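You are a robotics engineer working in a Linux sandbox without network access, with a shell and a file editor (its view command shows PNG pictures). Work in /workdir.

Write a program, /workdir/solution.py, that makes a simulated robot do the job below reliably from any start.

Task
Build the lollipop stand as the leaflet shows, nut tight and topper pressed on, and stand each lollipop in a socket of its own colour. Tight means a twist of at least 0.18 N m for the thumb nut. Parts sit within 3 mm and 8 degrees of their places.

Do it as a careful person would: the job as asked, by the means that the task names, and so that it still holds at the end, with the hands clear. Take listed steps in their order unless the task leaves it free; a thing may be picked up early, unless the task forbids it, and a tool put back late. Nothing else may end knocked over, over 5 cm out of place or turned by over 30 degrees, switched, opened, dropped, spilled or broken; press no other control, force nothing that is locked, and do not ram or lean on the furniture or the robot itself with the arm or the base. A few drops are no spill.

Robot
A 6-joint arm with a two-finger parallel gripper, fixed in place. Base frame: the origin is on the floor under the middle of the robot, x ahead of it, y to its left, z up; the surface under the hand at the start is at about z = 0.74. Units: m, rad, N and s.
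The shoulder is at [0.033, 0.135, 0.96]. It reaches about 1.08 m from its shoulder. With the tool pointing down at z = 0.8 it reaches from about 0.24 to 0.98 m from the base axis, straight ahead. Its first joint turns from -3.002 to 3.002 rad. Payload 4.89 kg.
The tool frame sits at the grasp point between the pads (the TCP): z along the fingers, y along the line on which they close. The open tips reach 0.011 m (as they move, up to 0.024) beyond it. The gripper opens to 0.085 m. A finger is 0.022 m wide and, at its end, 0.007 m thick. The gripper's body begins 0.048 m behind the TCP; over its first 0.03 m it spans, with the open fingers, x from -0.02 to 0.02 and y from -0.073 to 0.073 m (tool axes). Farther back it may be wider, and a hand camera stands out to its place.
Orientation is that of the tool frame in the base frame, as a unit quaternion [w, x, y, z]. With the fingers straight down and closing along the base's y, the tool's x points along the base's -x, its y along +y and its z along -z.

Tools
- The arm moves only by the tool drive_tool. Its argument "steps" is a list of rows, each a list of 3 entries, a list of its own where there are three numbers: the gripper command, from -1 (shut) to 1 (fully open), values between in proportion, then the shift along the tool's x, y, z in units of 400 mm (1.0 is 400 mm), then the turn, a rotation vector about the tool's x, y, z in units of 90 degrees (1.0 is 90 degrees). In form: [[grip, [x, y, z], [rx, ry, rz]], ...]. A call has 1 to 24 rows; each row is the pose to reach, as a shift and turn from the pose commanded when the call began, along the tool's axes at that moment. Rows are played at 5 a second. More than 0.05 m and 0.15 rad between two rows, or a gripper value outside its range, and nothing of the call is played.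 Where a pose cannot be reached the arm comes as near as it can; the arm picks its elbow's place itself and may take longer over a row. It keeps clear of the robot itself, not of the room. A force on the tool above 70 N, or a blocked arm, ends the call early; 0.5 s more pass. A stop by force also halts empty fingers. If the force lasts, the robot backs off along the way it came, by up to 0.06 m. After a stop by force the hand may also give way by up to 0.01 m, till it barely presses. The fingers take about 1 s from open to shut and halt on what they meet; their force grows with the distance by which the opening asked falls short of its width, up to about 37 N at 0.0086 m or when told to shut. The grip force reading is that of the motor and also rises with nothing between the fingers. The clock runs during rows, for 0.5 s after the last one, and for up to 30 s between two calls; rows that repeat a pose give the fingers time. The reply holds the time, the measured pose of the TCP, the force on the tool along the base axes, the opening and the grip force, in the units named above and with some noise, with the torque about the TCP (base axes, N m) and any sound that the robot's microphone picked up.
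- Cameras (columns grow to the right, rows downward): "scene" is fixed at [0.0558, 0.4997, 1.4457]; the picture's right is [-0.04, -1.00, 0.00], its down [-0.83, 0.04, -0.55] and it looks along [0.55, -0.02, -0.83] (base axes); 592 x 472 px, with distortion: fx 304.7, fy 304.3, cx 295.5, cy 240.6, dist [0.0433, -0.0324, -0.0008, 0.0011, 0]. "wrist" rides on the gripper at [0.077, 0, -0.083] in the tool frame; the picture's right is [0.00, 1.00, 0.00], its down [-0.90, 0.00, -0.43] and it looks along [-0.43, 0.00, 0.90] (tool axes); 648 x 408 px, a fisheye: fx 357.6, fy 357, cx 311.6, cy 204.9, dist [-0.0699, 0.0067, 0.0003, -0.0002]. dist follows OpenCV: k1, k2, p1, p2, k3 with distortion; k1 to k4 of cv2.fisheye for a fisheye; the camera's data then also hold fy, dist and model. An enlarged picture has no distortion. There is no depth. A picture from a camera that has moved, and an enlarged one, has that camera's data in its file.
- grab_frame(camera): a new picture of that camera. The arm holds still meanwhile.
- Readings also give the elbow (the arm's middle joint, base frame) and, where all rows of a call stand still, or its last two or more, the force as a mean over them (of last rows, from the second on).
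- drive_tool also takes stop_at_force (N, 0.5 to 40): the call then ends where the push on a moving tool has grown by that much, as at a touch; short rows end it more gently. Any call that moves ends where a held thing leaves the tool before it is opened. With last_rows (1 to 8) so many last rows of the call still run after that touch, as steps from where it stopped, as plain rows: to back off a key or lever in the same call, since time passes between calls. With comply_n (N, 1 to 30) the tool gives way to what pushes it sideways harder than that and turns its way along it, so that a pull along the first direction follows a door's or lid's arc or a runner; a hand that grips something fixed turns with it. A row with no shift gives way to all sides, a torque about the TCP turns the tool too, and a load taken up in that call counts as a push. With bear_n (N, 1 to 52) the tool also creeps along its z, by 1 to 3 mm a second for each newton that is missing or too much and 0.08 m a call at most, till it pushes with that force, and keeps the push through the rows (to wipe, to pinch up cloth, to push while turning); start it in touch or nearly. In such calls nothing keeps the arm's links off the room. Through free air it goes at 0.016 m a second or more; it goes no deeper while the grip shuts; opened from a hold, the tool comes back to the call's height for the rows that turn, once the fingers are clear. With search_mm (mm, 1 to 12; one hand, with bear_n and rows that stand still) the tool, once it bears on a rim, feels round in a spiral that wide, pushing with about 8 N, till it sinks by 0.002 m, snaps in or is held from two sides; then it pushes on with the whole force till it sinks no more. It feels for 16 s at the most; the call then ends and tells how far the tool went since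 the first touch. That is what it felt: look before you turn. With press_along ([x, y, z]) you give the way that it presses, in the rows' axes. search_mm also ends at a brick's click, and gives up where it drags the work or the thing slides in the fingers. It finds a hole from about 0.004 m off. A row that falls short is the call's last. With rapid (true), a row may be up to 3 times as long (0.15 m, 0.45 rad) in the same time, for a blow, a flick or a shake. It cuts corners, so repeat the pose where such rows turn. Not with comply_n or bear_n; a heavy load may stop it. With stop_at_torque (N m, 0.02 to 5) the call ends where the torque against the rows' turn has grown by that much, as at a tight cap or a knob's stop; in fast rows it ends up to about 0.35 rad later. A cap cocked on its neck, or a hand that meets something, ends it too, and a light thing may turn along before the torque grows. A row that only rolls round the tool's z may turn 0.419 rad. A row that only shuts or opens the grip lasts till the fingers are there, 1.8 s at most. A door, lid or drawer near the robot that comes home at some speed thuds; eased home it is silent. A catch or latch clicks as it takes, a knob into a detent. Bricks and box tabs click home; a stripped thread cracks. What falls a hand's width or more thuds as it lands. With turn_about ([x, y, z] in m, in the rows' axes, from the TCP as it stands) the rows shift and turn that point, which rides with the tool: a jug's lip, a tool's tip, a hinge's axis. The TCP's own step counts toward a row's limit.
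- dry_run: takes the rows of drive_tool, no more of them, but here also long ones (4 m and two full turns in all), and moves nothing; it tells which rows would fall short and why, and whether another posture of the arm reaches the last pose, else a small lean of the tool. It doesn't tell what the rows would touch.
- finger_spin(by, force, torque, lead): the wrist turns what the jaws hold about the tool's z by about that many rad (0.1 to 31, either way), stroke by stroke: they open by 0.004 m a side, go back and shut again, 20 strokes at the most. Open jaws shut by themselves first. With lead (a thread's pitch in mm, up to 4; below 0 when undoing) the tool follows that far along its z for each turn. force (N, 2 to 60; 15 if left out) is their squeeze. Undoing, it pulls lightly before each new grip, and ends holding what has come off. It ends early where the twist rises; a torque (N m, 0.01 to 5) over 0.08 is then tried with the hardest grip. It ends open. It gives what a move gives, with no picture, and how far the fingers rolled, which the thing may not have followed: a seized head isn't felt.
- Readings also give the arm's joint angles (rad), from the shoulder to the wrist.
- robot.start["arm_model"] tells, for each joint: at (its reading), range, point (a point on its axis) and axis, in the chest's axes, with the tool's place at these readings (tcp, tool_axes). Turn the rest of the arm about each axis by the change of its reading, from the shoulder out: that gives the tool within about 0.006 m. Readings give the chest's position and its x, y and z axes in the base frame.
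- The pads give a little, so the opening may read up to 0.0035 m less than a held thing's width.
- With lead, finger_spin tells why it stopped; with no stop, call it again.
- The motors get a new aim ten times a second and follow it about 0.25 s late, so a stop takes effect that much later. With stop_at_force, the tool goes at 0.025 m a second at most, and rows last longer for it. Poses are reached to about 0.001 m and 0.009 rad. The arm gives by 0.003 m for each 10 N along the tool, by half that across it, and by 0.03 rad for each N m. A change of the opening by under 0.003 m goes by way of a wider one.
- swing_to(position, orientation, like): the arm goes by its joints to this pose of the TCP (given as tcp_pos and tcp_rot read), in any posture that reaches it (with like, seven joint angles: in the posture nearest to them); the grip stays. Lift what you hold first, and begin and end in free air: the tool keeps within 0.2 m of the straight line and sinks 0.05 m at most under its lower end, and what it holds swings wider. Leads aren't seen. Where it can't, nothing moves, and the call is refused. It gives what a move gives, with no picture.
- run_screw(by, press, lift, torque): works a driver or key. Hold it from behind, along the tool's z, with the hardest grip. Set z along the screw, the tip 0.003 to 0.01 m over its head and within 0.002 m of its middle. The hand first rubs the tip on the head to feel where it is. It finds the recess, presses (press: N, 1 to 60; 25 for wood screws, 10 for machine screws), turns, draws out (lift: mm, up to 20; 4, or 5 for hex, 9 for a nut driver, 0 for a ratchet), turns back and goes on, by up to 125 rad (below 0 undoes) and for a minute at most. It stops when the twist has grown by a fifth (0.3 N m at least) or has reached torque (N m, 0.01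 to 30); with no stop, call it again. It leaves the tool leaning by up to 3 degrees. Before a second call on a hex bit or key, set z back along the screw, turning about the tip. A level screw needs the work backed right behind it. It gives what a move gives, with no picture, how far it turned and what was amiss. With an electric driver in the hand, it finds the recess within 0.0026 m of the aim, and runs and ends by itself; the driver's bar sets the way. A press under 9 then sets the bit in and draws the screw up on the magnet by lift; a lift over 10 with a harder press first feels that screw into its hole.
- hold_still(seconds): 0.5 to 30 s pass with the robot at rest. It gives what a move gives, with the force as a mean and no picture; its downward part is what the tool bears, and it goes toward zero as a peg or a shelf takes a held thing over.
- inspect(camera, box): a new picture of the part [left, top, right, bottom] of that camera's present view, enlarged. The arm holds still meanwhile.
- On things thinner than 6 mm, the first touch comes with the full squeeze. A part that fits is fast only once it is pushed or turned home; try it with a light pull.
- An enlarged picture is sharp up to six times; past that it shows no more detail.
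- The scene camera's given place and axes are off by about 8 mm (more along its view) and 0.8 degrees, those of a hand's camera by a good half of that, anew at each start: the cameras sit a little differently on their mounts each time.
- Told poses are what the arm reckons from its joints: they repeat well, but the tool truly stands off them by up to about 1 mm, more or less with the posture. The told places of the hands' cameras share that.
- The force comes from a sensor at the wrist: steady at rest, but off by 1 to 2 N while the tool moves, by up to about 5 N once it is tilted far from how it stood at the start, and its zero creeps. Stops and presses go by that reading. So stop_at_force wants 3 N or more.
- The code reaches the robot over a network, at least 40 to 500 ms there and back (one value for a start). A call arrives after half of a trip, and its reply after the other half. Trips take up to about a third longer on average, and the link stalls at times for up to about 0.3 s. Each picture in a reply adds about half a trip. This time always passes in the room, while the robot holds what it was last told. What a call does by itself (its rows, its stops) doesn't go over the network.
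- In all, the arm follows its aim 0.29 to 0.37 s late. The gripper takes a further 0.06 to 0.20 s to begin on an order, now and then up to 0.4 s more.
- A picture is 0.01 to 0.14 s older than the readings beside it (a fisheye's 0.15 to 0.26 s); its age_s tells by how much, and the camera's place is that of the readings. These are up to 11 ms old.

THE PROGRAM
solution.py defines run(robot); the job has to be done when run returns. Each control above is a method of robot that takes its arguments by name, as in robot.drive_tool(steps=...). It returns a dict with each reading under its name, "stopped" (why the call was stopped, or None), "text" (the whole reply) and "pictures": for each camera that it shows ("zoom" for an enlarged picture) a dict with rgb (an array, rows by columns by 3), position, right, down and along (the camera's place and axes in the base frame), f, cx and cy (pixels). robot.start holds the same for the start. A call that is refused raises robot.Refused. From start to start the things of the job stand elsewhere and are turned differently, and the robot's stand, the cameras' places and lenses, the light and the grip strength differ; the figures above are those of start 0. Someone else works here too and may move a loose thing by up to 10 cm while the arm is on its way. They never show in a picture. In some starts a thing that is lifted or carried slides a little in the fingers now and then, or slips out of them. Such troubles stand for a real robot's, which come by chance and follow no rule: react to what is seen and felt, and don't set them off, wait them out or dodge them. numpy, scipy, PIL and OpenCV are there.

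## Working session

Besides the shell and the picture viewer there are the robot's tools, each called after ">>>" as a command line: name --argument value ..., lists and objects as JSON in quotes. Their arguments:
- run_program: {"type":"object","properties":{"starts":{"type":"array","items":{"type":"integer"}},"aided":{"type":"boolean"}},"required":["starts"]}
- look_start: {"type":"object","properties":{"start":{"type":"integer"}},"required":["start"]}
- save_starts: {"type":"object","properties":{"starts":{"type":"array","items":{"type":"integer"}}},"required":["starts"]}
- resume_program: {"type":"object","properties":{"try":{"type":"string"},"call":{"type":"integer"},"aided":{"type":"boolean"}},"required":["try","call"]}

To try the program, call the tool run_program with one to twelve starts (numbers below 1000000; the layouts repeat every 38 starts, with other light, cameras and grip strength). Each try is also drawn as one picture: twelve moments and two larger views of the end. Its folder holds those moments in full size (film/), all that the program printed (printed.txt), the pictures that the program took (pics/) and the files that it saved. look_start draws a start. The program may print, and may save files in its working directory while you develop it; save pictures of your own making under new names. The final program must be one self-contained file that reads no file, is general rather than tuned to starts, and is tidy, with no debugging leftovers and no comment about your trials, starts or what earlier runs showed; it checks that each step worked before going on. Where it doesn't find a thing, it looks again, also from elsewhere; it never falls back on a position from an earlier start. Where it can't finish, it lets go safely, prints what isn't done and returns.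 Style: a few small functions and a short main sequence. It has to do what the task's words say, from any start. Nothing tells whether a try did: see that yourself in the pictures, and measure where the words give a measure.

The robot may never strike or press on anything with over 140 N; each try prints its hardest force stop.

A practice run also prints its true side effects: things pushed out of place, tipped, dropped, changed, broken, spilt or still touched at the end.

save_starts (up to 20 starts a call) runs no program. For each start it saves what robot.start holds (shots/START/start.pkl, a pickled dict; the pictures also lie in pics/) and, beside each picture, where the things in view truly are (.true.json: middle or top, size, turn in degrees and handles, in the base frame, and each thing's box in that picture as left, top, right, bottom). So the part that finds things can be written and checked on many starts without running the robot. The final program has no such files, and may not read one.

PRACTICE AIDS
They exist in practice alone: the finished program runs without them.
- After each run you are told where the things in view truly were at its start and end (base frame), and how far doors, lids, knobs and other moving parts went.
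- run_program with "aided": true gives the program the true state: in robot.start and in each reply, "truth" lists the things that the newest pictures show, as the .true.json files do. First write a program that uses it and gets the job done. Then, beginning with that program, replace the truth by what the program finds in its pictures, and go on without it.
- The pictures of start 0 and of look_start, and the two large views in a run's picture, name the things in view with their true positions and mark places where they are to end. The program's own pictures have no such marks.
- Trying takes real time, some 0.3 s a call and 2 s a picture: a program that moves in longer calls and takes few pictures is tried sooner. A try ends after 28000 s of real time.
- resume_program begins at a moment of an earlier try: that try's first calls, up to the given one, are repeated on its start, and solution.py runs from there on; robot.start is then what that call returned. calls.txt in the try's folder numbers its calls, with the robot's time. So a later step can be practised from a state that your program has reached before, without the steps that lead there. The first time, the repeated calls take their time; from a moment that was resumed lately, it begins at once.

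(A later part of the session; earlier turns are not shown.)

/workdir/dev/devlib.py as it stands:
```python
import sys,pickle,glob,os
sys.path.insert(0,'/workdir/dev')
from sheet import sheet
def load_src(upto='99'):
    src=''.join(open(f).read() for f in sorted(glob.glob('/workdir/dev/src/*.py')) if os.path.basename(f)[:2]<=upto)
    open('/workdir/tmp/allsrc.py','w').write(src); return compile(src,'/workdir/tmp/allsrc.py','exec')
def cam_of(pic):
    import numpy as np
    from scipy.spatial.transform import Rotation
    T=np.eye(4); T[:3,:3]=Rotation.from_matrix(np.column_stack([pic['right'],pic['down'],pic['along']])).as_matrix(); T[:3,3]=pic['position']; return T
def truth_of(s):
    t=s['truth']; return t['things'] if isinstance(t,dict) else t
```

```bash
cd /workdir; cat dev/src/40_plan.py dev/src/50_arm.py
```

```text
# ---------------------------------------------------------------- keeping clear

BACK_OFF, MAX_REACH = 0.025, 0.808


class Relief:
    """How high things stand over each point of the table. Whatever is above it can come straight down."""

    CELL, CORNER, SIZE = 0.002, np.array([-0.8, -1.4]), 1400

    def __init__(self, solids, ground=TABLE):
        self.solids, self.ground, self.maps = sorted(solids, key=lambda points: points[:, 2].max()), ground, {}

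    def widened(self, margin):
        if margin not in self.maps:
            heights = self.maps[margin] = np.full((self.SIZE, self.SIZE), self.ground, np.float32)
            for points in self.solids:
                rim = cv2.convexHull(np.int32(16 * (points[:, :2] - self.CORNER) / self.CELL))
                top = max(points[:, 2].max(), self.ground)
                cv2.fillConvexPoly(heights, rim, top, shift=4)
                cv2.polylines(heights, [rim], True, top, int(2 * margin / self.CELL), shift=4)
        return self.maps[margin]

    def rise(self, points, margin):
        """How far each set of points has to rise to clear what stands within this margin of it."""
        cells = np.int32((points[..., :2] - self.CORNER) / self.CELL + 0.5).clip(0, self.SIZE - 1)
        return (self.widened(margin)[cells[..., 1], cells[..., 0]] - points[..., 2]).max(-1)


ALOFT = Relief([], TABLE + 0.265)  # over everything that belongs on the table


def skin(solids, spacing):
    """Points all over the faces of these lofts."""
    points = []
    for corners in solids:
        counts = [int(np.linalg.norm(np.diff(corners, axis=axis), axis=-1).max() / spacing) + 2 for axis in range(3)]
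        grid = np.einsum("ai,bj,ck,ijkd->abcd", *[np.linspace([1, 0], [0, 1], count) for count in counts], corners)
        outside = np.ones(counts, bool)
        outside[1:-1, 1:-1, 1:-1] = False
        points.append(grid[outside])
    return np.concatenate(points)


@lru_cache(None)
def finger_points(width, gap):
    """Where the fingers pass between this opening and this grip."""
    return skin(finger_solids(gap) + finger_solids(width)[:2] + finger_solids(width)[4:6], 0.007)


def part_points(kind):
    rims = np.concatenate([piece.points[::3] for piece in kind.shape])
    return np.concatenate([rims * scale for scale in (1, 0.75, 0.5, 0.25)])


BODY_POINTS = skin(BODY_SOLIDS + CAMERA_SOLIDS, 0.014)
BODY_POINTS = np.concatenate([BODY_POINTS, BODY_POINTS - BACK_OFF * UP])
HAND_POINTS = np.concatenate([BODY_POINTS, finger_points(0, FULL_GAP)])


def line(poses, step=0.04):
    """Rows along these poses, at most a step and 0.13 rad apart."""
    poses = np.asarray(poses)
    turns = rotvec_of(np.swapaxes(poses[:-1, :3, :3], 1, 2) @ poses[1:, :3, :3])
    shifts = np.diff(place_of(poses), axis=0)
    efforts = np.maximum(np.linalg.norm(shifts, axis=1) / step, np.linalg.norm(turns, axis=1) / 0.13) + 1e-9
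    ends = np.cumsum(efforts)
    marks = np.linspace(0, ends[-1], int(ends[-1]) + 2)[1:]
    leg = np.searchsorted(ends, marks).clip(0, len(ends) - 1)
    share = (1 - (ends[leg] - marks) / efforts[leg])[:, None]
    return list(frame(place_of(poses[leg]) + share * shifts[leg], poses[leg, :3, :3] @ turn(share * turns[leg])))


def within_reach(tools):
    """These poses, drawn toward the shoulder where they are too far and away from it where too near."""
    for _ in range(5):
        arm = posture(tools)
        outward = np.maximum(-arm.room, 0) - np.maximum(arm.reach - MAX_REACH - 0.003, 0)
        tools = shifted(tools, outward[..., None] * unit((place_of(tools) - SHOULDER) * [1, 1, 0]))
    return tools


def made_safe(tools, relief, points):
    """These poses, raised until the arm and these points of the tool are well clear."""
    rise = np.maximum(relief.rise(apply(tools, points), 0.016) + 0.02, relief.rise(posture(tools).links, 0.07) + 0.07)
    return shifted(tools, np.maximum(rise, 0)[..., None] * UP)


def crossing(start, end, relief, points):
    """Rows that take the tool straight up, over whatever is in the way, and straight down."""
    ends = np.array([start, end])
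    rolls, offsets = posture(ends).roll, place_of(ends) - SHOULDER
    size = max(apart(*offsets) / 0.015, abs(rolls[1] - rolls[0]) / 0.1, angle_between(*axis_of(ends)) / 0.06)
    blend = np.linspace([1, 0], [0, 1], int(size) + 2)
    level = blend @ offsets * [1, 1, 0]
    level = unit(level) * np.maximum(apart(level, 0), blend @ np.minimum(apart(offsets, 0), 0.45))[:, None]
    tools = tool_pose(SHOULDER + level + blend @ offsets * UP, unit(blend @ axis_of(ends)), blend @ rolls)
    for _ in range(2):
        heights = maximum_filter1d(made_safe(tools, relief, points)[:, 2, 3], 5)
        tools[:, 2, 3] = np.minimum(np.maximum.accumulate(heights), np.maximum.accumulate(heights[::-1])[::-1])
        tools = within_reach(tools)
    up, down = (within_reach(shifted(low, np.linspace(0, high[2, 3] - low[2, 3], 8)[1:, None] * UP))
                for low, high in ((start, tools[0]), (end, tools[-1])))
    return line([start, *up, tools[0]]) + line(tools) + line([tools[-1], *down[::-1], end])


# ---------------------------------------------------------------- choosing how to hold a part

LEANS, SPINS = np.radians(np.arange(-10, 131, 10)), np.radians(np.arange(0, 360, 10))
OPENINGS = ((0.018, 0.005, 0), (0.014, 0.002, 0.7), (0.007, 0.002, 2))  # beyond the part's width, margin, cost
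HALT_COST = 6

Grip = namedtuple("Grip", "cost tool gap kind")


@dataclass(eq=False)
class Spot:
    """Where a part may be put: a pose on a host, or on the table without one."""
    seat: np.ndarray
    host: Thing = None
    depth: float = 0  # how far the part slides on to its seat
    onward: float = 0  # the cost of taking it on from there

    @property
    def pose(self):
        return self.host.pose @ self.seat if self.host else self.seat


@lru_cache(None)
def holds(kind):
    """Tool poses in a part's frame, for each lean from its axis and each spin about it, with what each
    lean costs. A ball's stem should be in the camera's sight; to be laid down it may also be gripped askew."""
    axes = turn(np.outer(np.pi - LEANS, [0, 1, 0]))
    pad = 0.0013 + PAD_HALF * (abs(np.cos(LEANS)) + abs(np.sin(LEANS)))
    heights = np.where(LEANS < 1.6, np.maximum(kind.grip, pad), np.minimum(kind.grip, kind.length - pad))
    leaning = frame(np.outer(heights, UP) - (tip_reach(kind.width) - PAD_HALF) * axes[:, :, 2], axes)
    costs = np.where((kind.width == STICK) & (LEANS < 1.1), np.inf, 8 * kind.has_ball * np.maximum(0.4 - LEANS, 0))
    if kind.has_ball:
        skews = np.array([np.pi] if kind.width == STICK else [-0.55, 0.55, np.pi])
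        askew = spun(leaning[LEANS > 1.1, None], skews).reshape(-1, 4, 4)
        leaning, costs = np.concatenate([leaning, askew]), np.concatenate([costs, np.full(len(askew), 2.0)])
    return spun(np.eye(4), SPINS) @ leaning[:, None], costs[:, None]


def judge(relief, kind, tools):
    """For each tool pose: its cost (endless where it won't do), the pose raised as far as the
    fingers need, and the opening to use there."""
    arm, tilt, skew = posture(tools), np.pi - tilt_of(tools), abs(tools[..., 2, 1])
    raised = posture(shifted(tools, 0.06 * UP))
    reach, room = np.maximum(arm.reach, raised.reach), np.minimum(arm.room, raised.room)
    strain = ((tilt / 0.7) ** 2 + (skew / 0.2) ** 2 + 0.1 * abs(arm.roll) + (np.maximum(reach - 0.76, 0) / 0.04) ** 2
              + (np.maximum(0.06 - room, 0) / 0.04) ** 2)
    good = (tilt < 1.02) & (skew < 0.38) & (reach < MAX_REACH) & (room > 0) & (abs(arm.roll) < 3)
    good[good] = relief.rise(arm.links[good], 0.07) < -0.07
    good[good] = relief.rise(apply(tools[good], BODY_POINTS), 0.008) < -0.006
    most_rise = 0.0085 if kind.has_ball else min(0.006, 0.35 * kind.length)
    costs, rises = np.full((2, len(OPENINGS)) + good.shape, np.inf)
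    for level, (extra, margin, cost) in enumerate(OPENINGS):
        fingers = apply(tools[good], finger_points(kind.width, kind.width + extra))
        rises[level][good] = rise = np.maximum(relief.rise(fingers, margin) + 0.0012, 0)
        costs[level][good] = np.where(rise < most_rise, strain[good] + cost + rise / 0.003, np.inf)
    best = costs.argmin(0)
    rise = np.minimum(np.take_along_axis(rises, best[None], 0)[0], 1)
    return Grip(costs.min(0), shifted(tools, rise[..., None] * UP), kind.width + np.array(OPENINGS)[best, 0], kind)


def effort(tools, present):
    """The cost of getting to these tool poses."""
    rolled = abs(posture(tools).roll - posture(present).roll)
    tilted = angle_between(axis_of(tools), axis_of(present))
    return 0.3 * rolled + 0.6 * tilted + 2 * apart(place_of(tools), place_of(present)) + (rolled + tilted > 0.1)


def cheapest(grips, extra):
    total = grips.cost + extra
    best = np.unravel_index(total.argmin(), total.shape)
    return Grip(total[best], grips.tool[best], grips.gap[best], grips.kind)


def cost_of_spot(relief, kind, spot):
    """The cost of putting a part there, for each hold that it may come in."""
    cost = judge(relief, kind, spot.pose @ holds(kind)[0]).cost
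    if kind.keyed and spot.host:
        return np.minimum(cost, np.roll(cost, len(SPINS) // 2, 1))
    return cost.min(1, keepdims=True) + 0 * SPINS


def pick_options(thing, obstacles):
    """Every grip on a thing where it is. A ring that lies on its side may be stood on either end."""
    kind, ends = thing.kind, [thing]
    if kind.keyed:
        obstacles = obstacles + [piece.points for piece in thing.pieces if piece.colour not in (None, "hole")]
    if kind.reversible and on_its_side(tilt_of(thing.pose)):
        ends.append(thing.reversed)
    grips = judge(Relief(obstacles), kind, np.array([end.pose for end in ends])[:, None, None] @ holds(kind)[0])
    return grips._replace(cost=grips.cost + holds(kind)[1])


def plan_route(scene, thing, obstacles, goals, present):
    """The best grip on a thing, and the spots to take it to: the goals and, where it has to change
    its hold on the way, halts. Without goals, any halt will do."""
    kind, relief, picks = thing.kind, Relief(obstacles), pick_options(thing, obstacles)
    onward = reduce(np.minimum, [cost_of_spot(relief, kind, goal) for goal in goals], np.inf)
    direct = cheapest(picks, onward).cost <= picks.cost.min() + HALT_COST + 2
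    halts = [] if direct else scene.halts(kind, relief)
    costs = [cost_of_spot(relief, kind, halt) for halt in halts]
    for _ in range(3):
        for halt, cost in zip(halts, costs):
            halt.onward = HALT_COST + (cost + holds(kind)[1] + (onward if goals else 0)).min()
            onward = np.minimum(onward, cost + halt.onward)
    failures = sum(close_to(picks.tool, tool) for tool in scene.failed_grips)
    return cheapest(picks, onward + effort(picks.tool, present) + 20 * failures), goals + halts


def plan_pick(scene, thing, goals, present):
    """The best route for a thing. A lollipop whose ball is hemmed in is first lifted out by its stick."""
    obstacles = solids_of(scene.things(but=thing))
    plans = [plan_route(scene, thing, obstacles, goals, present)]
    for kind in BY_THE_STICK.get(thing.kind, []) if plans[0][0].cost > 30 else []:
        grip, halts = plan_route(scene, Thing(kind, thing.pose), obstacles, [], present)
        plans.append((grip._replace(cost=grip.cost + 20), halts))
    return min(plans, key=lambda plan: plan[0].cost)


def plan_put(scene, kind, hold, spots, present):
    """The best of these spots for a part that has this pose in the hand, and the grip that leaves it there."""
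    relief, options = Relief(solids_of(scene.things())), [(Grip(np.inf, None, None, kind), None)]
    for spot in spots:
        tools = spun(spot.pose, np.array([0, np.pi]) if kind.keyed and spot.host else SPINS) @ inv(hold)
        options.append((cheapest(judge(relief, kind, tools), spot.onward + effort(tools, present)), spot))
    return min(options, key=lambda option: option[0].cost)


# ---------------------------------------------------------------- the robot

WIDE, NEAR = [106, 0, 518, 230], [150, 70, 474, 270]
SHUT_TIPS = np.array([0.011, 0, 0.0195])


class Arm:
    """The robot with its last readings, the pose last asked of it, and its camera's corrections."""

    def __init__(self, robot):
        self.robot, self.sounds = robot, ""
        self.read(robot.start)
        self.aim, self.readings, self.gap = self.pose, 1, FULL_GAP
        self.fix, self.balance = np.eye(4), None
        self.held = None  # a thing with its pose in the tool's frame

    def read(self, reply):
        if "tcp_pos" in reply:
            self.pose = frame(reply["tcp_pos"], Rotation.from_quat(np.roll(reply["tcp_rot"], -1)).as_matrix())
            self.width, self.torque = reply["width"], reply["wrist_torque"][2]
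            self.sounds += reply.get("text", "").partition("heard:")[2].partition("\n")[0]
        return reply

    def call(self, control, **arguments):
        try:
            return self.read(getattr(self.robot, control)(**arguments))
        except self.robot.Refused as refusal:
            raise Trouble(str(refusal)) from refusal

    def track(self, aim):
        """Rows count from the pose last asked, which is never told: average it from the readings."""
        error = inv(aim) @ self.pose
        six = np.concatenate([place_of(error), rotvec_of(error[:3, :3])])
        lost = np.linalg.norm(six[:3]) > 0.003 or np.linalg.norm(six[3:]) > 0.03
        self.readings = 1 if lost else min(self.readings + 1, 5)
        self.aim = aim @ twist(six / self.readings)

    def drive(self, poses, **options):
        """Play rows. Returns why they were stopped, or None."""
        for first in range(0, len(poses), 20):
            chunk = np.array(poses[first:first + 20])
            rows = [[2 * float(self.gap) / FULL_GAP - 1, (place_of(row) / 0.4).tolist(),
                     (rotvec_of(row[:3, :3]) / (np.pi / 2)).tolist()] for row in inv(self.aim) @ chunk]
            stopped = self.call("drive_tool", steps=rows, **options)["stopped"]
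            self.track(self.pose if stopped else chunk[-1])
            if stopped:
                self.readings = 0
                return stopped
        return None

    @property
    def lost_hold(self):
        return self.held is not None and self.width < self.held.kind.width / 2

    def move(self, rows):
        """Play rows that lead through free air."""
        stopped = self.drive(rows + rows[-1:])
        if self.lost_hold:
            name, self.held = self.held.kind.name, None
            raise Trouble(f"the {name} slipped out of the fingers")
        if stopped or np.linalg.norm(place_of(self.pose) - place_of(rows[-1])) > 0.01:
            raise Trouble(stopped or "the arm fell short")

    def slide(self, *poses):
        """Go straight from pose to pose."""
        self.move([row for leg in zip((self.aim,) + poses, poses) for row in line(leg)])

    @property
    def points(self):
        """Points all over the hand and what it holds."""
        held = [apply(self.held.pose, part_points(self.held.kind))] if self.held else []
        return np.concatenate([HAND_POINTS] + held)

    def travel(self, goal, relief):
        self.move(crossing(self.aim, goal, relief, self.points))

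    def set_gap(self, gap):
        self.gap = gap
        self.drive(2 * [self.aim])

    def snap(self, box=WIDE):
        return self.call("inspect", camera="wrist", box=box)["pictures"]["zoom"], self.pose, self.width

    def view(self, picture, tool, width):
        hand = [apply(tool, solid.reshape(-1, 3)) for solid in finger_solids(width) + BODY_SOLIDS]
        return View(picture, self.balance, self.fix).behind(hand)

    def look(self, box=WIDE):
        return self.view(*self.snap(box))


def lookout(target, height, roll=0.0, lean=0.0, angle=0.2):
    """A tool pose at this height from which the camera sees a point at this angle from the fingers'
    direction. The fingers lean away from the robot by `lean`."""
    z = np.sin(lean) * heading(bearing(target - SHOULDER)) - np.cos(lean) * UP
    tool = tool_pose(target * [1, 1, 0] + height * UP, z, np.float64(roll))
    for _ in range(3):
        eye, ray = apply(tool, EYE)[0], tool[:3, :3] @ [-np.sin(angle), 0, np.cos(angle)]
        tool = tool_pose(place_of(tool) + target - (eye + ray * (target[2] - eye[2]) / ray[2]), z, np.float64(roll))
    return within_reach(tool)


def survey_poses(foot, turned=0.0):
    """Tool poses whose pictures cover the table round the foot."""
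    middle = bearing(foot - SHOULDER) + 0.13 + turned
    far = min(apart(foot, SHOULDER) + 0.27, 0.83)
    rows = [(far, 1.24, 0.11, angle) for angle in (-0.6, -0.2, 0.2, 0.6)]
    rows += [(far / 2 + 0.1, 1.15, 0, angle) for angle in (0.6, 0, -0.6)]
    return [lookout(SHOULDER * [1, 1, 0] + radius * heading(middle + angle) + TABLE * UP, height, 3 * turned, lean)
            for radius, height, lean, angle in rows]


def foot_poses(foot):
    """Tool poses that show the foot from five sides."""
    return [lookout(foot, *way) for way in ((1.06, -2.2, 0.25, 0.2), (1.06, -1.1, 0, 0), (1.06, 0, -0.2, 0.25),
                                            (1.14, 1.1, 0, 0.3), (1.06, 2.2, 0.1, -0.05))]
```

```bash
cd /workdir; cat dev/src/55_scene.py; cat dev/t_shows.py
```

```text
# ---------------------------------------------------------------- what is where

class Scene:
    """The fixtures, the stand with all that is on it, and the loose parts."""

    def __init__(self, views, foot):
        self.rack, self.tray, self.leaflet, self.wall = find_fixtures(views)
        self.foot, self.stand, self.loose, self.doubts, self.failed_grips = foot, [foot], [], [], []
        self.bare = bare_places(views)
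        self.discover(views)

    def things(self, but=None):
        return [thing for thing in [self.rack, self.tray, self.leaflet, self.wall] + self.stand + self.loose
                if thing is not but]

    def loose_parts(self, kind):
        return [thing for thing in self.loose if thing.kind is kind]

    def missing(self, kind):
        """How many parts of a kind are in no known place."""
        return kind.count - sum(thing.kind is kind for thing in self.stand + self.loose)

    def relief(self):
        """For crossing the table: it also clears loose parts that have been moved unseen."""
        return Relief(solids_of(self.things(but=self.wall)), TABLE + 0.07)

    def unhidden(self, view, thing):
        """The view without what may stand in front of a thing."""
        others = solids_of(other for other in self.things(but=self.wall) if other is not thing)
        return view.behind(points for points in others if points[:, 2].max() > thing.middle[2]
                           and 0 < view.depth(points.mean(0)) < view.depth(thing.middle))

    def discover(self, views):
        """Look for the parts whose places are not known."""
        counts = {kind: self.missing(kind) for kind in LOOSE}
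        views = [view.behind(solids_of(self.stand + [self.leaflet])) for view in views]
        found = [thing for view in views for kind in LOOSE if counts[kind] > 0 for thing in sightings(view, kind)
                 if not any(overlap(thing, other) for other in self.loose)]
        for thing in found:
            thing.score -= 0.12 * self.doubted(thing)
        for thing in likeliest([thing for thing in found if thing.score > 0.3], counts):
            again = refit(thing, views, 0.006)
            self.loose.append(again if again.score > 0.5 else thing)

    def observe(self, view):
        """Bring the loose parts up to date with a view."""
        for thing in list(self.loose):
            if view.shows(thing.middle) and (clear := self.unhidden(view, thing)).shows(thing.middle):
                seen = refit(thing, [clear], 0.006) if view.depth(thing.middle) < 0.3 else None
                if seen and seen.score > 0.7:
                    thing.pose = seen.pose
                elif is_gone(thing, clear):
                    self.loose.remove(thing)
        self.discover([view])

    def confirm(self, thing, view):
        """Make sure of a thing from close by: it may have been moved, or lie otherwise than it seemed."""
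        clear = self.unhidden(view, thing)
        seen = refit(thing, [clear], 0.008)
        for other in sightings(clear, thing.kind):
            if other.score > seen.score + 0.06 and overlap(other, thing):
                seen = other
        if seen.score > max(0.72 - 0.06 * self.doubted(thing), 0.5):
            thing.pose = seen.pose
        else:
            self.loose.remove(thing)
            self.doubts.append(thing)
        self.observe(view)
        if thing not in self.loose:
            raise Trouble(f"the {thing.kind.name} is not where it was")

    def doubted(self, thing):
        return sum(doubt.kind is thing.kind and overlap(thing, doubt) for doubt in self.doubts)

    def shape_among(self, things, pose):
        """The shape of these things in a pose's frame, with all else that may hide them."""
        return [Piece(piece.colour if thing in things else None, apply(inv(pose), piece.points))
                for thing in dict.fromkeys(things + self.stand + self.loose) for piece in thing.pieces]

    def fit_stand(self, views, guess, reach):
        """Move the stand as a whole to where the views show it, if they do."""
        shape = [Piece(None if thing.kind.is_lollipop else piece.colour, apply(inv(self.foot.pose), piece.points))
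                 for thing in self.stand for piece in thing.pieces]
        pose, score = fit(shape, guess, views, (0.005, 0.005, 0.0005, 1e-6, 1e-6, 0.05), reach)
        if score > 0.5:
            change = pose @ inv(self.foot.pose)
            for thing in self.stand:
                thing.pose = change @ thing.pose
        return score > 0.5

    def find_stand(self, views):
        """Find the stand, wherever it has been pushed, and how its tiers are turned."""
        tiers = [thing for thing in self.stand if thing.kind.sockets]
        if not self.fit_stand(views, self.foot.pose, 0.005):
            shifts = 0.008 * np.array(list(product(range(-15, 16), range(-15, 16), [0])))
            yaws = np.radians(np.arange(-90, 90, 8) if tiers else [0])
            guesses = np.concatenate([shifted(pose, shifts) for pose in spun(self.foot.pose, yaws)])
            shape = self.shape_among(tiers or [self.foot], self.foot.pose)
            match = sum(colour_match(view, guesses, shape) for view in views)
            if not self.fit_stand(views, guesses[match.argmax()], 0.015):
                raise Trouble("the stand is not in sight")
        for tier in tiers:
            self.fit_part(tier, views, 0.008)
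        if not tiers:
            self.foot.pose = find_post(self.foot.pose, views).pose

    def fit_part(self, thing, views, reach):
        """Refine the pose of a part of the stand, or of the rack, if the views show it."""
        play = (0.002, 0.002, 0.001, 0.003, 0.003, 0.06)
        pose, score = fit(self.shape_among([thing], thing.pose), thing.pose, views, play, reach)
        if score > 0.45:
            thing.pose = pose
        return score > 0.45

    def fit_host(self, host, view):
        """Refine the pose of what a part is to go on or in."""
        if host is self.foot and self.fit_stand([view], host.pose, 0.005):
            self.fit_part(host, [view], 0.003)
        elif host is self.foot or not self.fit_part(host, [view], 0.005):
            raise Trouble(f"the {host.kind.name} is not where it was")

    def shows(self, thing, views):
        """Whether the views show a part in its place on the stand. A lollipop may lean in its socket."""
        shape = [piece._replace(colour=None) if piece.colour == "grey" else piece
                 for piece in self.shape_among([thing], thing.pose)]
        lean, reach = (0.05, 0.007) if thing.kind.is_lollipop else (0.01, 0.004)
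        return fit(shape, thing.pose, views, (0.001, 0.001, 0.001, lean, lean, 0.05), reach)[1] > 0.5

    def halts(self, kind, relief):
        """Free spots where a part may be left for a while: upright, in the rack or on the table, or lying."""
        free = self.bare[(relief.rise(self.bare[:, None], max(0.07, kind.radius + 0.02)) < 0.001)
                         & (apart(self.bare, self.foot.middle) > 0.2 + kind.radius)]
        places = []
        for place in free[np.argsort(abs(apart(free, SHOULDER) - 0.55) + 0.3 * apart(free, self.foot.middle))]:
            if len(places) < 3 and all(apart(place, other) > 0.1 for other in places):
                places.append(place)
        spots = [Spot(frame(place)) for place in places] if not kind.is_lollipop else [
            Spot(frame(mouth - SOCKET_DEPTH * UP), self.rack, SOCKET_DEPTH) for _, mouth in RACK.sockets
            if relief.rise(apply(self.rack.pose, mouth), 0.016) < 0.002]
        for place, (tilt, height), yaw in product(places, kind.rests, (-1.5, 0, 1.5)):
            if on_its_side(tilt):
                axes = turn((bearing(place - SHOULDER) + yaw) * UP) @ turn([0, tilt, 0])
                spots.append(Spot(frame(place + height * UP + 0.02 * axes[:, 2] * [1, 1, 0], axes)
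                                  @ frame(-kind.middle * UP)))
        return spots


def is_gone(thing, view):
    """Whether the view shows bare table or board where a thing should be."""
    ring = thing.middle + 0.75 * thing.kind.radius * heading(np.arange(12) * np.pi / 6)
    own, table, wood = (colour_at(view, colour, ring).mean() for colour in (thing.kind.colour, "table", "wood"))
    return own < 0.25 and table + wood > 0.6


def roughly_find_foot(arm):
    """Where the foot is: from the fixed camera, or else from a sweep with the hand's."""
    picture = arm.robot.start["pictures"]["scene"]
    for angle in np.array([0, 0.5, -0.5, 1, -1, 1.5, -1.5, 0]) + bearing(place_of(arm.pose)):
        for spot in round_patches(View(picture, white_balance([picture])), FOOT, TABLE + FOOT.middle):
            return spot
        arm.travel(lookout(0.6 * heading(angle) + TABLE * UP, 1.24), ALOFT)
        picture = arm.snap()[0]
    raise Trouble("the foot is not in sight")


def survey(arm):
    """Look the table over with shut fingers, and measure the camera's own pose on the way."""
    arm.gap = 0
    foot = roughly_find_foot(arm)
    for turned in (0, 0.15, -0.15):
        try:
            shots = []
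            for pose in foot_poses(foot) + survey_poses(foot, turned):
                arm.travel(pose, ALOFT)
                shots.append(arm.snap())
            arm.fix, arm.balance = np.eye(4), white_balance([shot[0] for shot in shots])
            views, tips = [View(shot[0], arm.balance) for shot in shots], [apply(shot[1], SHUT_TIPS)[0] for shot in shots]
            foot = next((place_of(disc) for disc in map(find_foot, views[::-1]) if disc is not None), foot)
            arm.fix, disc = calibrate(views[:5], tips, find_fingertips(views, views[0].project(tips[0])))
            views = [arm.view(*shot) for shot in shots]
            return Scene(views, find_post(disc, views[:5]))
        except Trouble as trouble:
            failure = trouble
    raise failure
from dbg import *
import re
pos=[];neg=[]
def score(sc,t,views):
    shape=[p._replace(colour=None) if p.colour=="grey" else p for p in sc.shape_among([t],t.pose)]
    return round(fit(shape,t.pose,views,(0.001,0.001,0.001,.05,.05,0.05),.007)[1],2)
for run in sys.argv[1:]:
    log=open(f'/workdir/runs/{run}/log.txt').read()
    single=[(int(n),k) for n,k in re.findall(r'#(\d+) left (\w+ lollipop) at goal',log)]
    out=[];outn=[]
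    for n,k in single:
        arm,sc,v=load(run,n,n+1); t=[t for t in sc.stand if t.kind.name==k][-1]; out.append(score(sc,t,[v]))
        outn+=[score(sc,Thing(kk,s.pose),[v]) for kk,ss in free_sockets(sc.stand,[x for x in sc.stand if x.kind.sockets]).items() for s in ss]
    print(run,'single',out,'neg',sorted(outn)[-4:])
    for n in sorted(set(map(int,re.findall(r'#(\d+) find_stand',log))))[:5]:
        sc=load(run,n,n+1 if glob.glob(f'/workdir/runs/{run}/shots/{n+1:03d}.pkl') else n)[1]; views=[load(run,m)[2] for m in range(n-4,n+1)]
        print('  review',n,[score(sc,t,views) for t in sc.stand if t.kind.is_lollipop],'neg',[score(sc,Thing(kk,s.pose),views) for kk,ss in free_sockets(sc.stand,[x for x in sc.stand if x.kind.sockets]).items() for s in ss])
```

```bash
cd /workdir; cat dev/src/60_job.py; cat dev/x_debug.py; cat dev/dbg.py
```

```text
# ---------------------------------------------------------------- picking up and putting down

NUDGES = 0.0012 * np.array([(0, 0), (0, 0), (1, 0), (-1, 0), (0, 1), (0, -1), (2, 0), (-2, 0)])


def backed_off(tool, rise=0.0):
    return shifted(tool, rise * UP - BACK_OFF * axis_of(tool))


def approach(arm, scene, tool):
    if close_to(tool, arm.pose):
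        arm.slide(tool)
    else:
        arm.travel(tool, scene.relief())


def measure_hold(arm):
    """See how the held part sits between the fingers. Returns the view without that part."""
    kind = arm.held.kind
    view = arm.look(NEAR if kind.is_lollipop else WIDE)
    seen = fit_held(Thing(kind, arm.pose @ arm.held.pose), arm.pose, view)
    if seen.score < 0.5:
        raise Trouble(f"the {kind.name} is not seen in the hand")
    arm.held = Thing(kind, inv(arm.pose) @ seen.pose, seen.score)
    return view.behind(solids_of([seen]))


def grasp(arm, scene, thing, grip):
    """Feel the way down to a grip, shut the fingers and lift."""
    kind, nearly = grip.kind, shifted(grip.tool, -0.008 * axis_of(grip.tool))
    scene.failed_grips.append(grip.tool)
    rows = line([arm.aim, backed_off(grip.tool), nearly], 0.005) + line([nearly, grip.tool], 0.002)
    if arm.drive(rows, stop_at_force=5):
        if np.linalg.norm(place_of(arm.pose) - place_of(grip.tool)) > 0.004:
            raise Trouble(f"something is in the way of the fingers at the {kind.name}")
        arm.slide(shifted(arm.pose, 0.001 * UP))
    arm.set_gap(0)
    scene.loose.remove(thing)
    if not max(kind.width - 0.005, kind.width / 2) < arm.width < kind.width + 0.003:
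        arm.set_gap(grip.gap)
        raise Trouble(f"the fingers did not close on the {kind.name}")
    scene.failed_grips.pop()
    arm.held = Thing(kind, inv(arm.pose) @ thing.pose)
    if kind.reversible and axis_of(arm.held.pose)[0] > 0.35:
        arm.held = arm.held.reversed
    arm.slide(within_reach(shifted(arm.aim, 0.07 * UP)))


def pick(arm, scene, thing, goals):
    """Take a thing up, after a close look at it. Returns the spots that it may go to."""
    for looks in range(4):
        grip, spots = plan_pick(scene, thing, goals, arm.pose)
        if grip.cost == np.inf:
            raise Trouble(f"there is no way to grip the {thing.kind.name}")
        arm.gap, above = grip.gap, within_reach(backed_off(grip.tool, 0.045))
        settled = looks == 3 or looks > 0 and close_to(above, arm.pose)
        approach(arm, scene, above)
        if settled:
            break
        scene.confirm(thing, arm.look())
    grasp(arm, scene, thing, grip)
    measure_hold(arm)
    return spots


def standoff(arm, scene, spot, tool):
    """A pose near a spot from which the camera sees both the held part and where it is to go. Over a
    tier, it sees the end of a stick against the socket's colour."""
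    if spot.host in (None, scene.rack):
        return shifted(tool, (spot.depth + 0.03) * UP)
    if spot.host is not scene.foot:
        sight = apply(tool, EYE)[0] - place_of(spot.pose)
        return shifted(tool, (spot.depth - 0.006) * UP + 0.02 * sight / sight[2])
    aside = unit(-tool[:3, 0] * [1, 1, 0]) * (0.015 if arm.held.kind.keyed else arm.held.kind.radius + 0.015)
    return within_reach(made_safe(shifted(tool, (spot.depth + 0.02) * UP + aside), scene.relief(), arm.points))


def lower(arm, spot, tool):
    """Feel the way down to a tool pose, slowly where the part may meet an edge. Returns whether the
    part is so far on its way that it can only end on its seat."""
    kind, edges = arm.held.kind, np.array([spot.depth, spot.depth + POST_TOP - STUD_TOP, 0])
    heights = [spot.depth + 0.005]
    while heights[-1] > -0.001:
        heights.append(max(heights[-1] - (0.0015 if abs(edges - heights[-1]).min() < 0.008 else 0.005), -0.001))
    rows = [shifted(tool, height * UP) for height in heights]
    arm.slide(shifted(tool, (arm.aim[2, 3] - tool[2, 3]) * UP), rows[0])
    arm.sounds = ""
    arm.drive(rows, stop_at_force=4 if kind.is_lollipop else 8)
    short = arm.pose[2, 3] - tool[2, 3]
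    if kind.is_lollipop and spot.host:
        return short < spot.depth / 2 and runs_into_socket(arm, spot)
    return short < max(0.004, edges[1] - 0.012) or "snap" in arm.sounds


def runs_into_socket(arm, spot):
    """Whether the held lollipop's stick is seen to end in the socket's mouth, rather than beside it."""
    view, bottom, mouth = arm.look(NEAR), place_of(spot.pose), along(spot.pose, spot.depth)
    head = Thing(arm.held.kind, arm.pose @ arm.held.pose).middle
    end = stick_end(view, frame(bottom, swing(UP, head - bottom)), mouth)
    beyond = (end - view.project(mouth)) @ unit(view.project(bottom) - view.project(mouth)) / view.scale(mouth)
    return -0.002 < beyond < 0.007


def press_home(arm):
    """Press the topper down until it is heard to snap on."""
    for force in (18, 28):
        if not arm.drive(line([arm.aim, shifted(arm.aim, -0.015 * UP)], 0.001), stop_at_force=force):
            raise Trouble("the topper met no seat")
        if "snap" in arm.sounds:
            return


def let_go(arm, gap):
    """Open the fingers and back away; a part that could roll off first comes to rest between them."""
    held, arm.held = arm.held, None
    if tilt_of(arm.pose @ held.pose) > 0.5:
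        arm.set_gap(min(gap, held.kind.width + 0.006))
        arm.call("hold_still", seconds=2)
    arm.set_gap(gap)
    arm.slide(backed_off(arm.aim), within_reach(backed_off(arm.aim, 0.04)))


def put(arm, scene, spots):
    """Carry the held part to the best of these spots and leave it there. Returns that spot."""
    kind, seen, nudges = arm.held.kind, None, list(NUDGES)
    for _ in range(2 * len(NUDGES)):
        grip, spot = plan_put(scene, kind, arm.held.pose, spots, arm.pose)
        if grip.cost == np.inf or not nudges:
            break
        near = standoff(arm, scene, spot, grip.tool)
        if spot is seen and close_to(near, arm.pose, 0.005):
            nudge = unit(grip.tool[:3, :2].T * [1, 1, 0]).T @ nudges.pop(0)
            if lower(arm, spot, shifted(grip.tool, nudge)):
                if kind is TOPPER and spot.host:
                    press_home(arm)
                let_go(arm, grip.gap)
                return spot
            arm.slide(shifted(arm.aim, (near[2, 3] - arm.aim[2, 3]) * UP), near)
            spot.onward += 0 if spot.host else HALT_COST
        approach(arm, scene, near)
        view, seen = measure_hold(arm), spot
        if spot.host:
            scene.fit_host(spot.host, view)
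    raise Trouble(f"the {kind.name} does not go into its place")


def move_part(arm, scene, thing, goals):
    """Pick a thing up, put it on a goal or a halt, and see that it stays. Returns whether it was a goal."""
    kind, spot = thing.kind, put(arm, scene, pick(arm, scene, thing, goals))
    view, thing = arm.look(), Thing(kind, spot.pose)
    if spot not in goals:
        scene.loose.append(thing)
        scene.confirm(thing, view)
    elif scene.shows(thing, [view]):
        scene.stand.append(thing)
    else:
        raise Trouble(f"the {kind.name} did not stay where it was put")
    return spot in goals


def withdraw(arm, scene):
    """Get the hand away from whatever it was at, and set down on the bare table what it holds."""
    arm.slide(within_reach(shifted(arm.aim, 0.05 * UP) if arm.held else backed_off(arm.aim, 0.03)))
    if arm.held:
        kind = arm.held.kind
        halts = [spot for spot in scene.halts(kind, Relief(solids_of(scene.things()))) if not spot.host]
        if not halts:
            raise Trouble(f"there is no room to set the {kind.name} down")
        grip = plan_put(scene, kind, arm.held.pose, halts, arm.pose)[0]
        place = place_of(halts[0].pose) * [1, 1, 0] + (TABLE + tip_reach(kind.width) + 0.002) * UP
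        tool = grip.tool if grip.cost < np.inf else tool_pose(place, -UP, np.float64(0))
        arm.travel(shifted(tool, 0.09 * UP), ALOFT)
        arm.drive(line([arm.aim, tool], 0.002), stop_at_force=4)
        scene.loose.append(Thing(LOLLIPOPS.get(kind.colour, kind), arm.pose @ arm.held.pose))
        let_go(arm, kind.width + 0.018)


def review(arm, scene):
    """Look at the stand from all sides and bring the scene up to date. Returns the views."""
    views, arm.gap = [], 0
    for pose in foot_poses(place_of(scene.foot.pose)):
        arm.travel(pose, ALOFT)
        views.append(arm.look())
    scene.find_stand(views)
    scene.stand = [thing for thing in scene.stand if not thing.kind.is_lollipop or scene.shows(thing, views)]
    for view in views:
        scene.observe(view)
    return views


# ---------------------------------------------------------------- the job

TRIES = 12
TIGHT = 0.25  # N m at the wrist, with a margin for its sensor


def seek(arm, scene, kind):
    """The loose parts of a kind. If none is known, look for one all over the table."""
    foot = place_of(scene.foot.pose)
    for pose in survey_poses(foot, 0.1) + survey_poses(foot, -0.5) + survey_poses(foot, 0.5):
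        if not scene.loose_parts(kind):
            arm.gap = 0
            arm.travel(pose, ALOFT)
            scene.observe(arm.look())
    if not scene.loose_parts(kind):
        raise DeadEnd(f"the {kind.name} is not in sight")
    return scene.loose_parts(kind)


def route_cost(arm, scene, thing, goals, without=()):
    scene = copy(scene)
    scene.loose = [other for other in scene.loose if other not in without]
    return plan_pick(scene, thing, goals, arm.pose)[0].cost


def next_move(arm, scene, kind, goals):
    """The thing to move next and its goals: a part of this kind, or else a neighbour that blocks it."""
    things = seek(arm, scene, kind)
    costs = [route_cost(arm, scene, thing, goals) for thing in things]
    if min(costs) < np.inf:
        return things[np.argmin(costs)], goals
    for thing in things:
        near = sorted((other for other in scene.loose if other is not thing and apart(other.middle, thing.middle) < 0.15),
                      key=lambda other: apart(other.middle, thing.middle))
        for blockers in [[other] for other in near] + [near]:
            if route_cost(arm, scene, thing, goals, blockers) < np.inf:
                for other in blockers:
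                    if route_cost(arm, scene, other, []) < np.inf:
                        return other, []
    arm.gap = 0
    arm.travel(lookout(things[0].middle, 1.06), ALOFT)
    scene.confirm(things[0], arm.look())
    raise DeadEnd(f"there is no way to grip the {kind.name}")


def bring(arm, scene, kind, goals):
    """Take a part of this kind to one of the goals, through halts and troubles as they come."""
    failure, tries = None, 0
    while tries < TRIES:
        try:
            if failure:
                withdraw(arm, scene)
                views = review(arm, scene)
                for thing in (Thing(kind, goal.pose) for goal in goals):
                    if scene.missing(kind) > 0 and scene.shows(thing, views):
                        scene.stand.append(thing)
                        return
            if move_part(arm, scene, *next_move(arm, scene, kind, goals)):
                return
            failure, tries = None, tries + 1
        except Trouble as trouble:
            failure, tries = trouble, tries + trouble.tries
    raise Trouble(failure or f"the {kind.name} was set down too often")


def clear_foot(arm, scene):
    """Move away what could not be gripped any more once the stand has grown."""
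    stand = [Thing(kind, shifted(scene.foot.pose, height * UP)) for kind, height in STACK.items()]
    stand += [Thing(kind, spot.pose) for kind, spots in free_sockets([], stand).items() for spot in spots]
    obstacles = solids_of(stand + [scene.rack, scene.leaflet])
    for _ in range(TRIES):
        trapped = [thing for thing in scene.loose if apart(thing.middle, scene.foot.middle) < 0.17 and not thing.kind.keyed
                   and pick_options(thing, obstacles).cost.min() > 5 and route_cost(arm, scene, thing, []) < np.inf]
        if not trapped:
            return
        try:
            move_part(arm, scene, trapped[0], [])
        except Trouble:
            withdraw(arm, scene)
            review(arm, scene)


def spin_nut(arm, scene, nut):
    """Spin the nut down its thread until it begins to bear."""
    tool = tool_pose(nut.middle + 0.015 * UP, -UP, np.float64(0))
    arm.gap = NUT.width + 0.016
    arm.travel(shifted(tool, 0.04 * UP), scene.relief())
    arm.drive(line([arm.aim, tool], 0.003), stop_at_force=5)
    for _ in range(4):
        if arm.call("finger_spin", by=31, force=15, torque=0.12, lead=1.0)["stopped"]:
            break
    arm.aim = arm.pose


def twist_home(arm):
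    """Turn the nut on in small steps, pressing so that the stand stays put. Returns whether the
    wrist came to bear the twist that makes it tight."""
    arm.call("hold_still", seconds=0.5)
    idle = arm.torque
    arm.set_gap(0)
    arm.drive(2 * [shifted(arm.aim, -0.002 * UP)])
    for _ in range(40):
        arm.drive(2 * [spun(arm.aim, 0.04)])
        if tight := arm.torque - idle > TIGHT:
            break
    arm.set_gap(NUT.width + 0.016)
    arm.aim = arm.pose
    arm.slide(shifted(arm.aim, 0.06 * UP))
    return tight


def tighten(arm, scene):
    """Make the nut tight, and see that it has come all the way down."""
    nut = scene.stand[-1]
    for _ in range(3):
        spin_nut(arm, scene, nut)
        tight = twist_home(arm)
        views = review(arm, scene)
        guesses = [shifted(scene.foot.pose, height * UP) for height in (NUT_TIGHT, STACK[NUT])]
        nut.pose = best_fit(NUT.shape, guesses, views, (0.0005, 0.0005, 0.003, 1e-6, 1e-6, 1e-6), 0.004)[0]
        if tight and nut.pose[2, 3] - guesses[0][2, 3] < 0.0025:
            return
    raise Trouble("the thumb nut does not get tight")


def build_stand(arm, scene):
    for kind, height in STACK.items():
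        if kind is LARGE_TIER:
            clear_foot(arm, scene)
        bring(arm, scene, kind, [Spot(frame(height * UP), scene.foot, STUD_TOP - height)])
        if kind is NUT:
            tighten(arm, scene)


def free_sockets(stand, tiers):
    """For each kind of lollipop, the empty sockets of its colour on these tiers."""
    free = {}
    for tier in tiers:
        for colour, mouth in tier.kind.sockets:
            spot = Spot(frame(mouth - SOCKET_DEPTH * UP), tier, SOCKET_DEPTH)
            if all(apart(place_of(spot.pose), thing.middle) > 0.02 for thing in stand):
                free.setdefault(LOLLIPOPS[colour], []).append(spot)
    return free


def fill_tier(arm, scene, tier):
    """Stand lollipops in a tier, the easiest first."""
    given_up = set()
    while free := {kind: goals for kind, goals in free_sockets(scene.stand, [tier]).items() if kind not in given_up}:
        kind = min(free, key=lambda kind: min([route_cost(arm, scene, thing, free[kind])
                                               for thing in scene.loose_parts(kind)], default=np.inf))
        try:
            bring(arm, scene, kind, free[kind])
        except Trouble:
            given_up.add(kind)
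            withdraw(arm, scene)


def stand_lollipops(arm, scene):
    """Fill the lower tier, then the upper one, and see that every socket has its lollipop."""
    tiers = [thing for thing in scene.stand if thing.kind.sockets]
    for _ in range(2):
        for tier in tiers:
            fill_tier(arm, scene, tier)
        review(arm, scene)
        if not free_sockets(scene.stand, tiers):
            return
    raise Trouble("there is an empty socket for the " + ", ".join(kind.name for kind in free_sockets(scene.stand, tiers)))


def give_up(arm, scene, trouble):
    """Let go safely and say what is not done."""
    placed = [thing.kind for thing in scene.stand] if scene else []
    print(f"Not done: {trouble}. Still to place:", ", ".join(kind.name for kind in LOOSE if placed.count(kind) < kind.count))
    try:
        withdraw(arm, scene)
    except Trouble as another:
        print(f"The hand is not clear: {another}")


def run(robot):
    arm, scene = Arm(robot), None
    try:
        scene = survey(arm)
        build_stand(arm, scene)
        stand_lollipops(arm, scene)
    except Trouble as trouble:
        give_up(arm, scene, trouble)


# ================================================================ development only
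import pickle as _pickle, time as _time, os as _os, traceback as _tb
_log = open("log.txt", "w", buffering=1)
_state = dict(n=0, calls=0, clock=0, arm=None, scene=None, im=None, view=None)
np.set_printoptions(precision=1, suppress=True, linewidth=200)


def _say(*a):
    print(f"[{_state['calls']:4d} {_state['clock']:6.1f}]", *a, file=_log)


def _wrap(owner, name):
    def deco(new):
        old = owner[name] if isinstance(owner, dict) else getattr(owner, name)
        def both(*a, **k):
            return new(old, *a, **k)
        if isinstance(owner, dict):
            owner[name] = both
        else:
            setattr(owner, name, both)
    return deco


def _mm(v):
    return np.asarray(v) * 1000


def _lean(hold):
    a = -axis_of(hold)
    return np.degrees([np.arctan2(a[0], a[2]), np.arcsin(a[1])])


@_wrap(Arm, "call")
def _(old, self, control, **k):
    _state["arm"] = self
    _state["calls"] += 1
    r = old(self, control, **k)
    _state["clock"] = r.get("clock", _state["clock"])
    _state["truth"] = r.get("truth")
    _state.setdefault("twists", []).append(r.get("wrist_torque", [0, 0, 0])[2])
    if "out of reach" in r.get("text", ""):
        _say("  ?? SHORT", r["text"].partition("out of reach")[2].partition("\n")[0])
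    if _state["calls"] == 1:
        _say(list(r))
    heard = [l for l in r.get("text", "").split("\n") if "heard" in l]
    if r.get("stopped") or heard or control == "finger_spin":
        _say("   ", control, "STOP" if r.get("stopped") else "", (r.get("stopped") or "").split(": the force on the tool changed")[0], heard or "", "F", r.get("contact_force"), "z", r.get("tcp_pos")[2], "w", r.get("width"))
    return r


@_wrap(Arm, "snap")
def _(old, self, *a):
    shot = old(self, *a)
    _state["n"] += 1
    _os.makedirs("shots", exist_ok=True)
    scene = _state["scene"]
    pack = lambda things: [(t.kind.name, t.pose.copy()) for t in things]
    pic = dict(shot[0], rgb=cv2.imencode(".png", shot[0]["rgb"])[1])
    _pickle.dump(dict(pic=pic, tool=shot[1], width=shot[2], fix=self.fix, balance=self.balance, truth=_state["truth"],
                      held=pack([self.held] if self.held else []), calls=_state["calls"],
                      scene=scene and dict(fixtures=pack(scene.things()[:4]), stand=pack(scene.stand), loose=pack(scene.loose), bare=scene.bare, failed=list(scene.failed_grips))),
                 open(f"shots/{_state['n']:03d}.pkl", "wb"))
    return shot


@_wrap(Scene, "__init__")
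def _(old, self, *a):
    old(self, *a)
    _state["scene"] = self
    _say("scene: foot", _mm(place_of(self.foot.pose)), "yaw", np.degrees(bearing(self.foot.pose[:3, 0])).round(1), round(self.foot.score, 2),
         "fixtures", [round(t.score, 2) for t in self.things()[:3]], "loose", len(self.loose),
         [(t.kind.name, round(t.score, 2)) for t in self.loose if t.score < 0.75], "fix", _mm(place_of(_state["arm"].fix)), np.degrees(rotvec_of(_state["arm"].fix[:3, :3])))


@_wrap(Scene, "confirm")
def _(old, self, thing, view):
    before, known = thing.pose, list(self.loose)
    seen = refit(thing, [self.unhidden(view, thing)], 0.008)
    _say(f"  #{_state['n']} confirm", thing.kind.name, f"s {seen.score:.2f} moved", _mm(seen.middle - thing.middle), f"tilt {np.degrees(tilt_of(seen.pose)):.0f}")
    old(self, thing, view)
    if np.linalg.norm(seen.middle - thing.middle) > 0.003 or abs(tilt_of(seen.pose) - tilt_of(thing.pose)) > 0.2:
        _say("  ?? RESEEN", thing.kind.name, _mm(thing.middle - seen.middle), f"tilt {np.degrees(tilt_of(thing.pose)):.0f}")


@_wrap(Scene, "observe")
def _(old, self, view):
    known = list(self.loose)
    old(self, view)
    gone, new = [t for t in known if t not in self.loose], [t for t in self.loose if t not in known]
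    if gone or new:
        _say(f"  #{_state['n']} observe: gone", [(t.kind.name, _mm(t.middle).round()) for t in gone], "new", [(t.kind.name, _mm(t.middle).round(), round(t.score, 2)) for t in new])


@_wrap(Scene, "fit_host")
def _(old, self, host, view):
    before, _state["fits"] = host.pose, []
    try:
        old(self, host, view)
    finally:
        _say(f"       host {host.kind.name}", _mm(place_of(host.pose) - place_of(before)), "turn", np.degrees(rotvec_of(host.pose[:3, :3] @ before[:3, :3].T)), "s", _state["fits"])


@_wrap(globals(), "fit")
def _(old, *a):
    r = old(*a)
    _state.setdefault("fits", []).append(round(float(r[1]), 2))
    return r


@_wrap(globals(), "measure_hold")
def _(old, arm):
    before, _state["fits"] = arm.held, []
    try:
        return old(arm)
    finally:
        h, k = arm.held, arm.held.kind
        _say(f"  #{_state['n']} hold s", _state["fits"], "grip", _mm(along(h.pose, k.grip)), "lean", _lean(h.pose), "tip moved", _mm(place_of(h.pose) - place_of(before.pose)), f"w {arm.width * 1000:.1f}")
        if np.linalg.norm(place_of(h.pose) - place_of(before.pose)) > 0.004:
            _say("  ?? HOLD CHANGED", k.name, _mm(place_of(h.pose) - place_of(before.pose)), f"#{_state['n']}")


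@_wrap(globals(), "grasp")
def _(old, arm, scene, thing, grip):
    _say("   grasp", "BY STICK" * (grip.kind is not thing.kind), f"cost {grip.cost:.1f} gap {grip.gap * 1000:.0f} lean", _lean(inv(grip.tool) @ thing.pose).round(), f"tool tilt {180 - np.degrees(tilt_of(grip.tool)):.0f}")
    return old(arm, scene, thing, grip)


@_wrap(globals(), "pick")
def _(old, arm, scene, thing, goals):
    _say("PICK", thing.kind.name, _mm(thing.middle).round(), f"tilt {np.degrees(tilt_of(thing.pose)):.0f}", "goals", len(goals))
    return old(arm, scene, thing, goals)


@_wrap(globals(), "lower")
def _(old, arm, spot, tool):
    r = old(arm, spot, tool)
    _say("   lower on" if r else "  ?? MISSED", spot.host.kind.name if spot.host else "table", f"short {(arm.pose[2, 3] - tool[2, 3]) * 1000:.1f} raised {((tool @ arm.held.pose)[2, 3] - spot.pose[2, 3]) * 1000:.1f}", "side", _mm(place_of(arm.pose) - place_of(tool))[:2], arm.held.kind.name)
    return r


@_wrap(Scene, "shows")
def _(old, self, thing, views):
    _state["fits"] = []
    r = old(self, thing, views)
    if len(views) == 1 or _state["fits"][-1] < 0.7:
        _say(f"  #{_state['n']} shows", thing.kind.name, r, _state["fits"])
    return r


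@_wrap(globals(), "stick_end")
def _(old, view, pose, expected):
    r = old(view, pose, expected)
    _state["beyond"] = (r - view.project(expected)) @ unit(view.project(along(pose, -0.01)) - view.project(along(pose, 0.01))) / view.scale(expected)
    return r


@_wrap(globals(), "runs_into_socket")
def _(old, arm, spot):
    r = old(arm, spot)
    _say(f"  #{_state['n']}", "in socket" if r else "?? NOT IN SOCKET", spot.host.kind.name, f"{1000 * _state['beyond']:.1f}")
    return r


@_wrap(globals(), "twist_home")
def _(old, arm):
    _state["twists"] = []
    r = old(arm)
    _say("   twist", r, _state["twists"])
    return r


@_wrap(Scene, "find_stand")
def _(old, self, views):
    _state["fits"], before = [], [(t, t.pose) for t in self.stand if t.kind.keyed]
    try:
        old(self, views)
    finally:
        _say(f"  #{_state['n']} find_stand", _state["fits"][:4], [(_mm(place_of(t.pose) - place_of(p)), np.degrees(rotvec_of(t.pose[:3, :3] @ p[:3, :3].T))[2].round(1).item()) for t, p in before])


@_wrap(globals(), "tighten")
def _(old, arm, scene):
    old(arm, scene)
    _say("   nut at", _mm(place_of(scene.stand[-1].pose) - place_of(scene.foot.pose)), _state["fits"][-2:])


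@_wrap(globals(), "move_part")
def _(old, arm, scene, thing, goals):
    r = old(arm, scene, thing, goals)
    _say(f"  #{_state['n']} left", thing.kind.name, "at goal" if r else "at halt")
    return r


def _trouble(self, *a):
    Exception.__init__(self, *a)
    _say("!! TROUBLE", *a)


Trouble.__init__ = _trouble


@_wrap(globals(), "run")
def _(old, robot):
    t = _time.time()
    try:
        old(robot)
    except Exception:
        _say(_tb.format_exc())
        print("CRASH")
    _say(f"END real {_time.time() - t:.0f}s cpu {_time.process_time():.0f}s pictures {_state['n']}")
from devlib import *
exec(load_src('60'))
np.set_printoptions(precision=1,suppress=True,linewidth=200)
KINDS={k.name:k for k in LOOSE+[FOOT,RACK,TRAY,LEAFLET,WALL]}
def un(l): return [Thing(KINDS[n],p) for n,p in l]
class FakeArm(Arm):
    def __init__(s,d):
        s.pose=s.aim=d['tool']; s.width=d['width']; s.fix=d['fix']; s.balance=d['balance']; s.held=(un(d['held']) or [None])[0]
def load(run,n,later=None):
    d=pickle.load(open(glob.glob(f'/workdir/runs/{run}/shots/{n:03d}.pkl')[0],'rb'))
    d['pic']['rgb']=cv2.imdecode(d['pic']['rgb'],1)
    e=d if later is None else pickle.load(open(glob.glob(f'/workdir/runs/{run}/shots/{later:03d}.pkl')[0],'rb'))
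    if later: d.update(fix=e['fix'],balance=e['balance'])
    arm=FakeArm(d); sc=None
    if e['scene']:
        sc=Scene.__new__(Scene); sc.rack,sc.tray,sc.leaflet,sc.wall=un(e['scene']['fixtures']); sc.stand=un(e['scene']['stand']); sc.foot=sc.stand[0]; sc.loose=un(e['scene']['loose']); sc.bare=e['scene']['bare']; sc.doubts=[]; sc.failed_grips=[]
    if arm.balance is None: arm.balance=white_balance([d['pic']])
    return arm,sc,arm.view(d['pic'],d['tool'],d['width'])
def draw(v,things,reach=0.002,im=None):
    if im is None:
        im=np.clip(v.rgb*(110/v.level),0,255).astype('u1')[:,:,::-1].copy()
        cv2.drawContours(im,cv2.findContours(v.blind,cv2.RETR_LIST,cv2.CHAIN_APPROX_NONE)[0],-1,(255,255,0),1)
    for t in things:
        if t.kind is WALL: continue
        e=match_edges(v,t.pose,t.kind.shape,reach); p=v.project(apply(t.pose,e.points)); m=abs(misses(e,t.pose))
        for q,c,x in zip(p,e.clear,m): cv2.circle(im,tuple((q*8).round().astype(int)),8,(0,255,0) if c and x<1.2 else (0,255,255) if c else (0,0,255),-1,cv2.LINE_AA,3)
    return im
def show(run,ns,cols=3,w=648,later=None):
    ims=[]
    for n in ns:
        arm,sc,v=load(run,n,later); th=(sc.things() if sc else [])+([Thing(arm.held.kind,arm.pose@arm.held.pose)] if arm.held else [])
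        im=draw(v,th); cv2.putText(im,str(n),(5,25),0,.8,(0,0,255),2); ims.append(im)
    sheet(ims,'/workdir/tmp/a.png',cols,w)
if __name__=='__main__':
    ns=list(map(int,sys.argv[2:])); show(sys.argv[1],ns,3,648 if len(ns)<=3 else 540)
```

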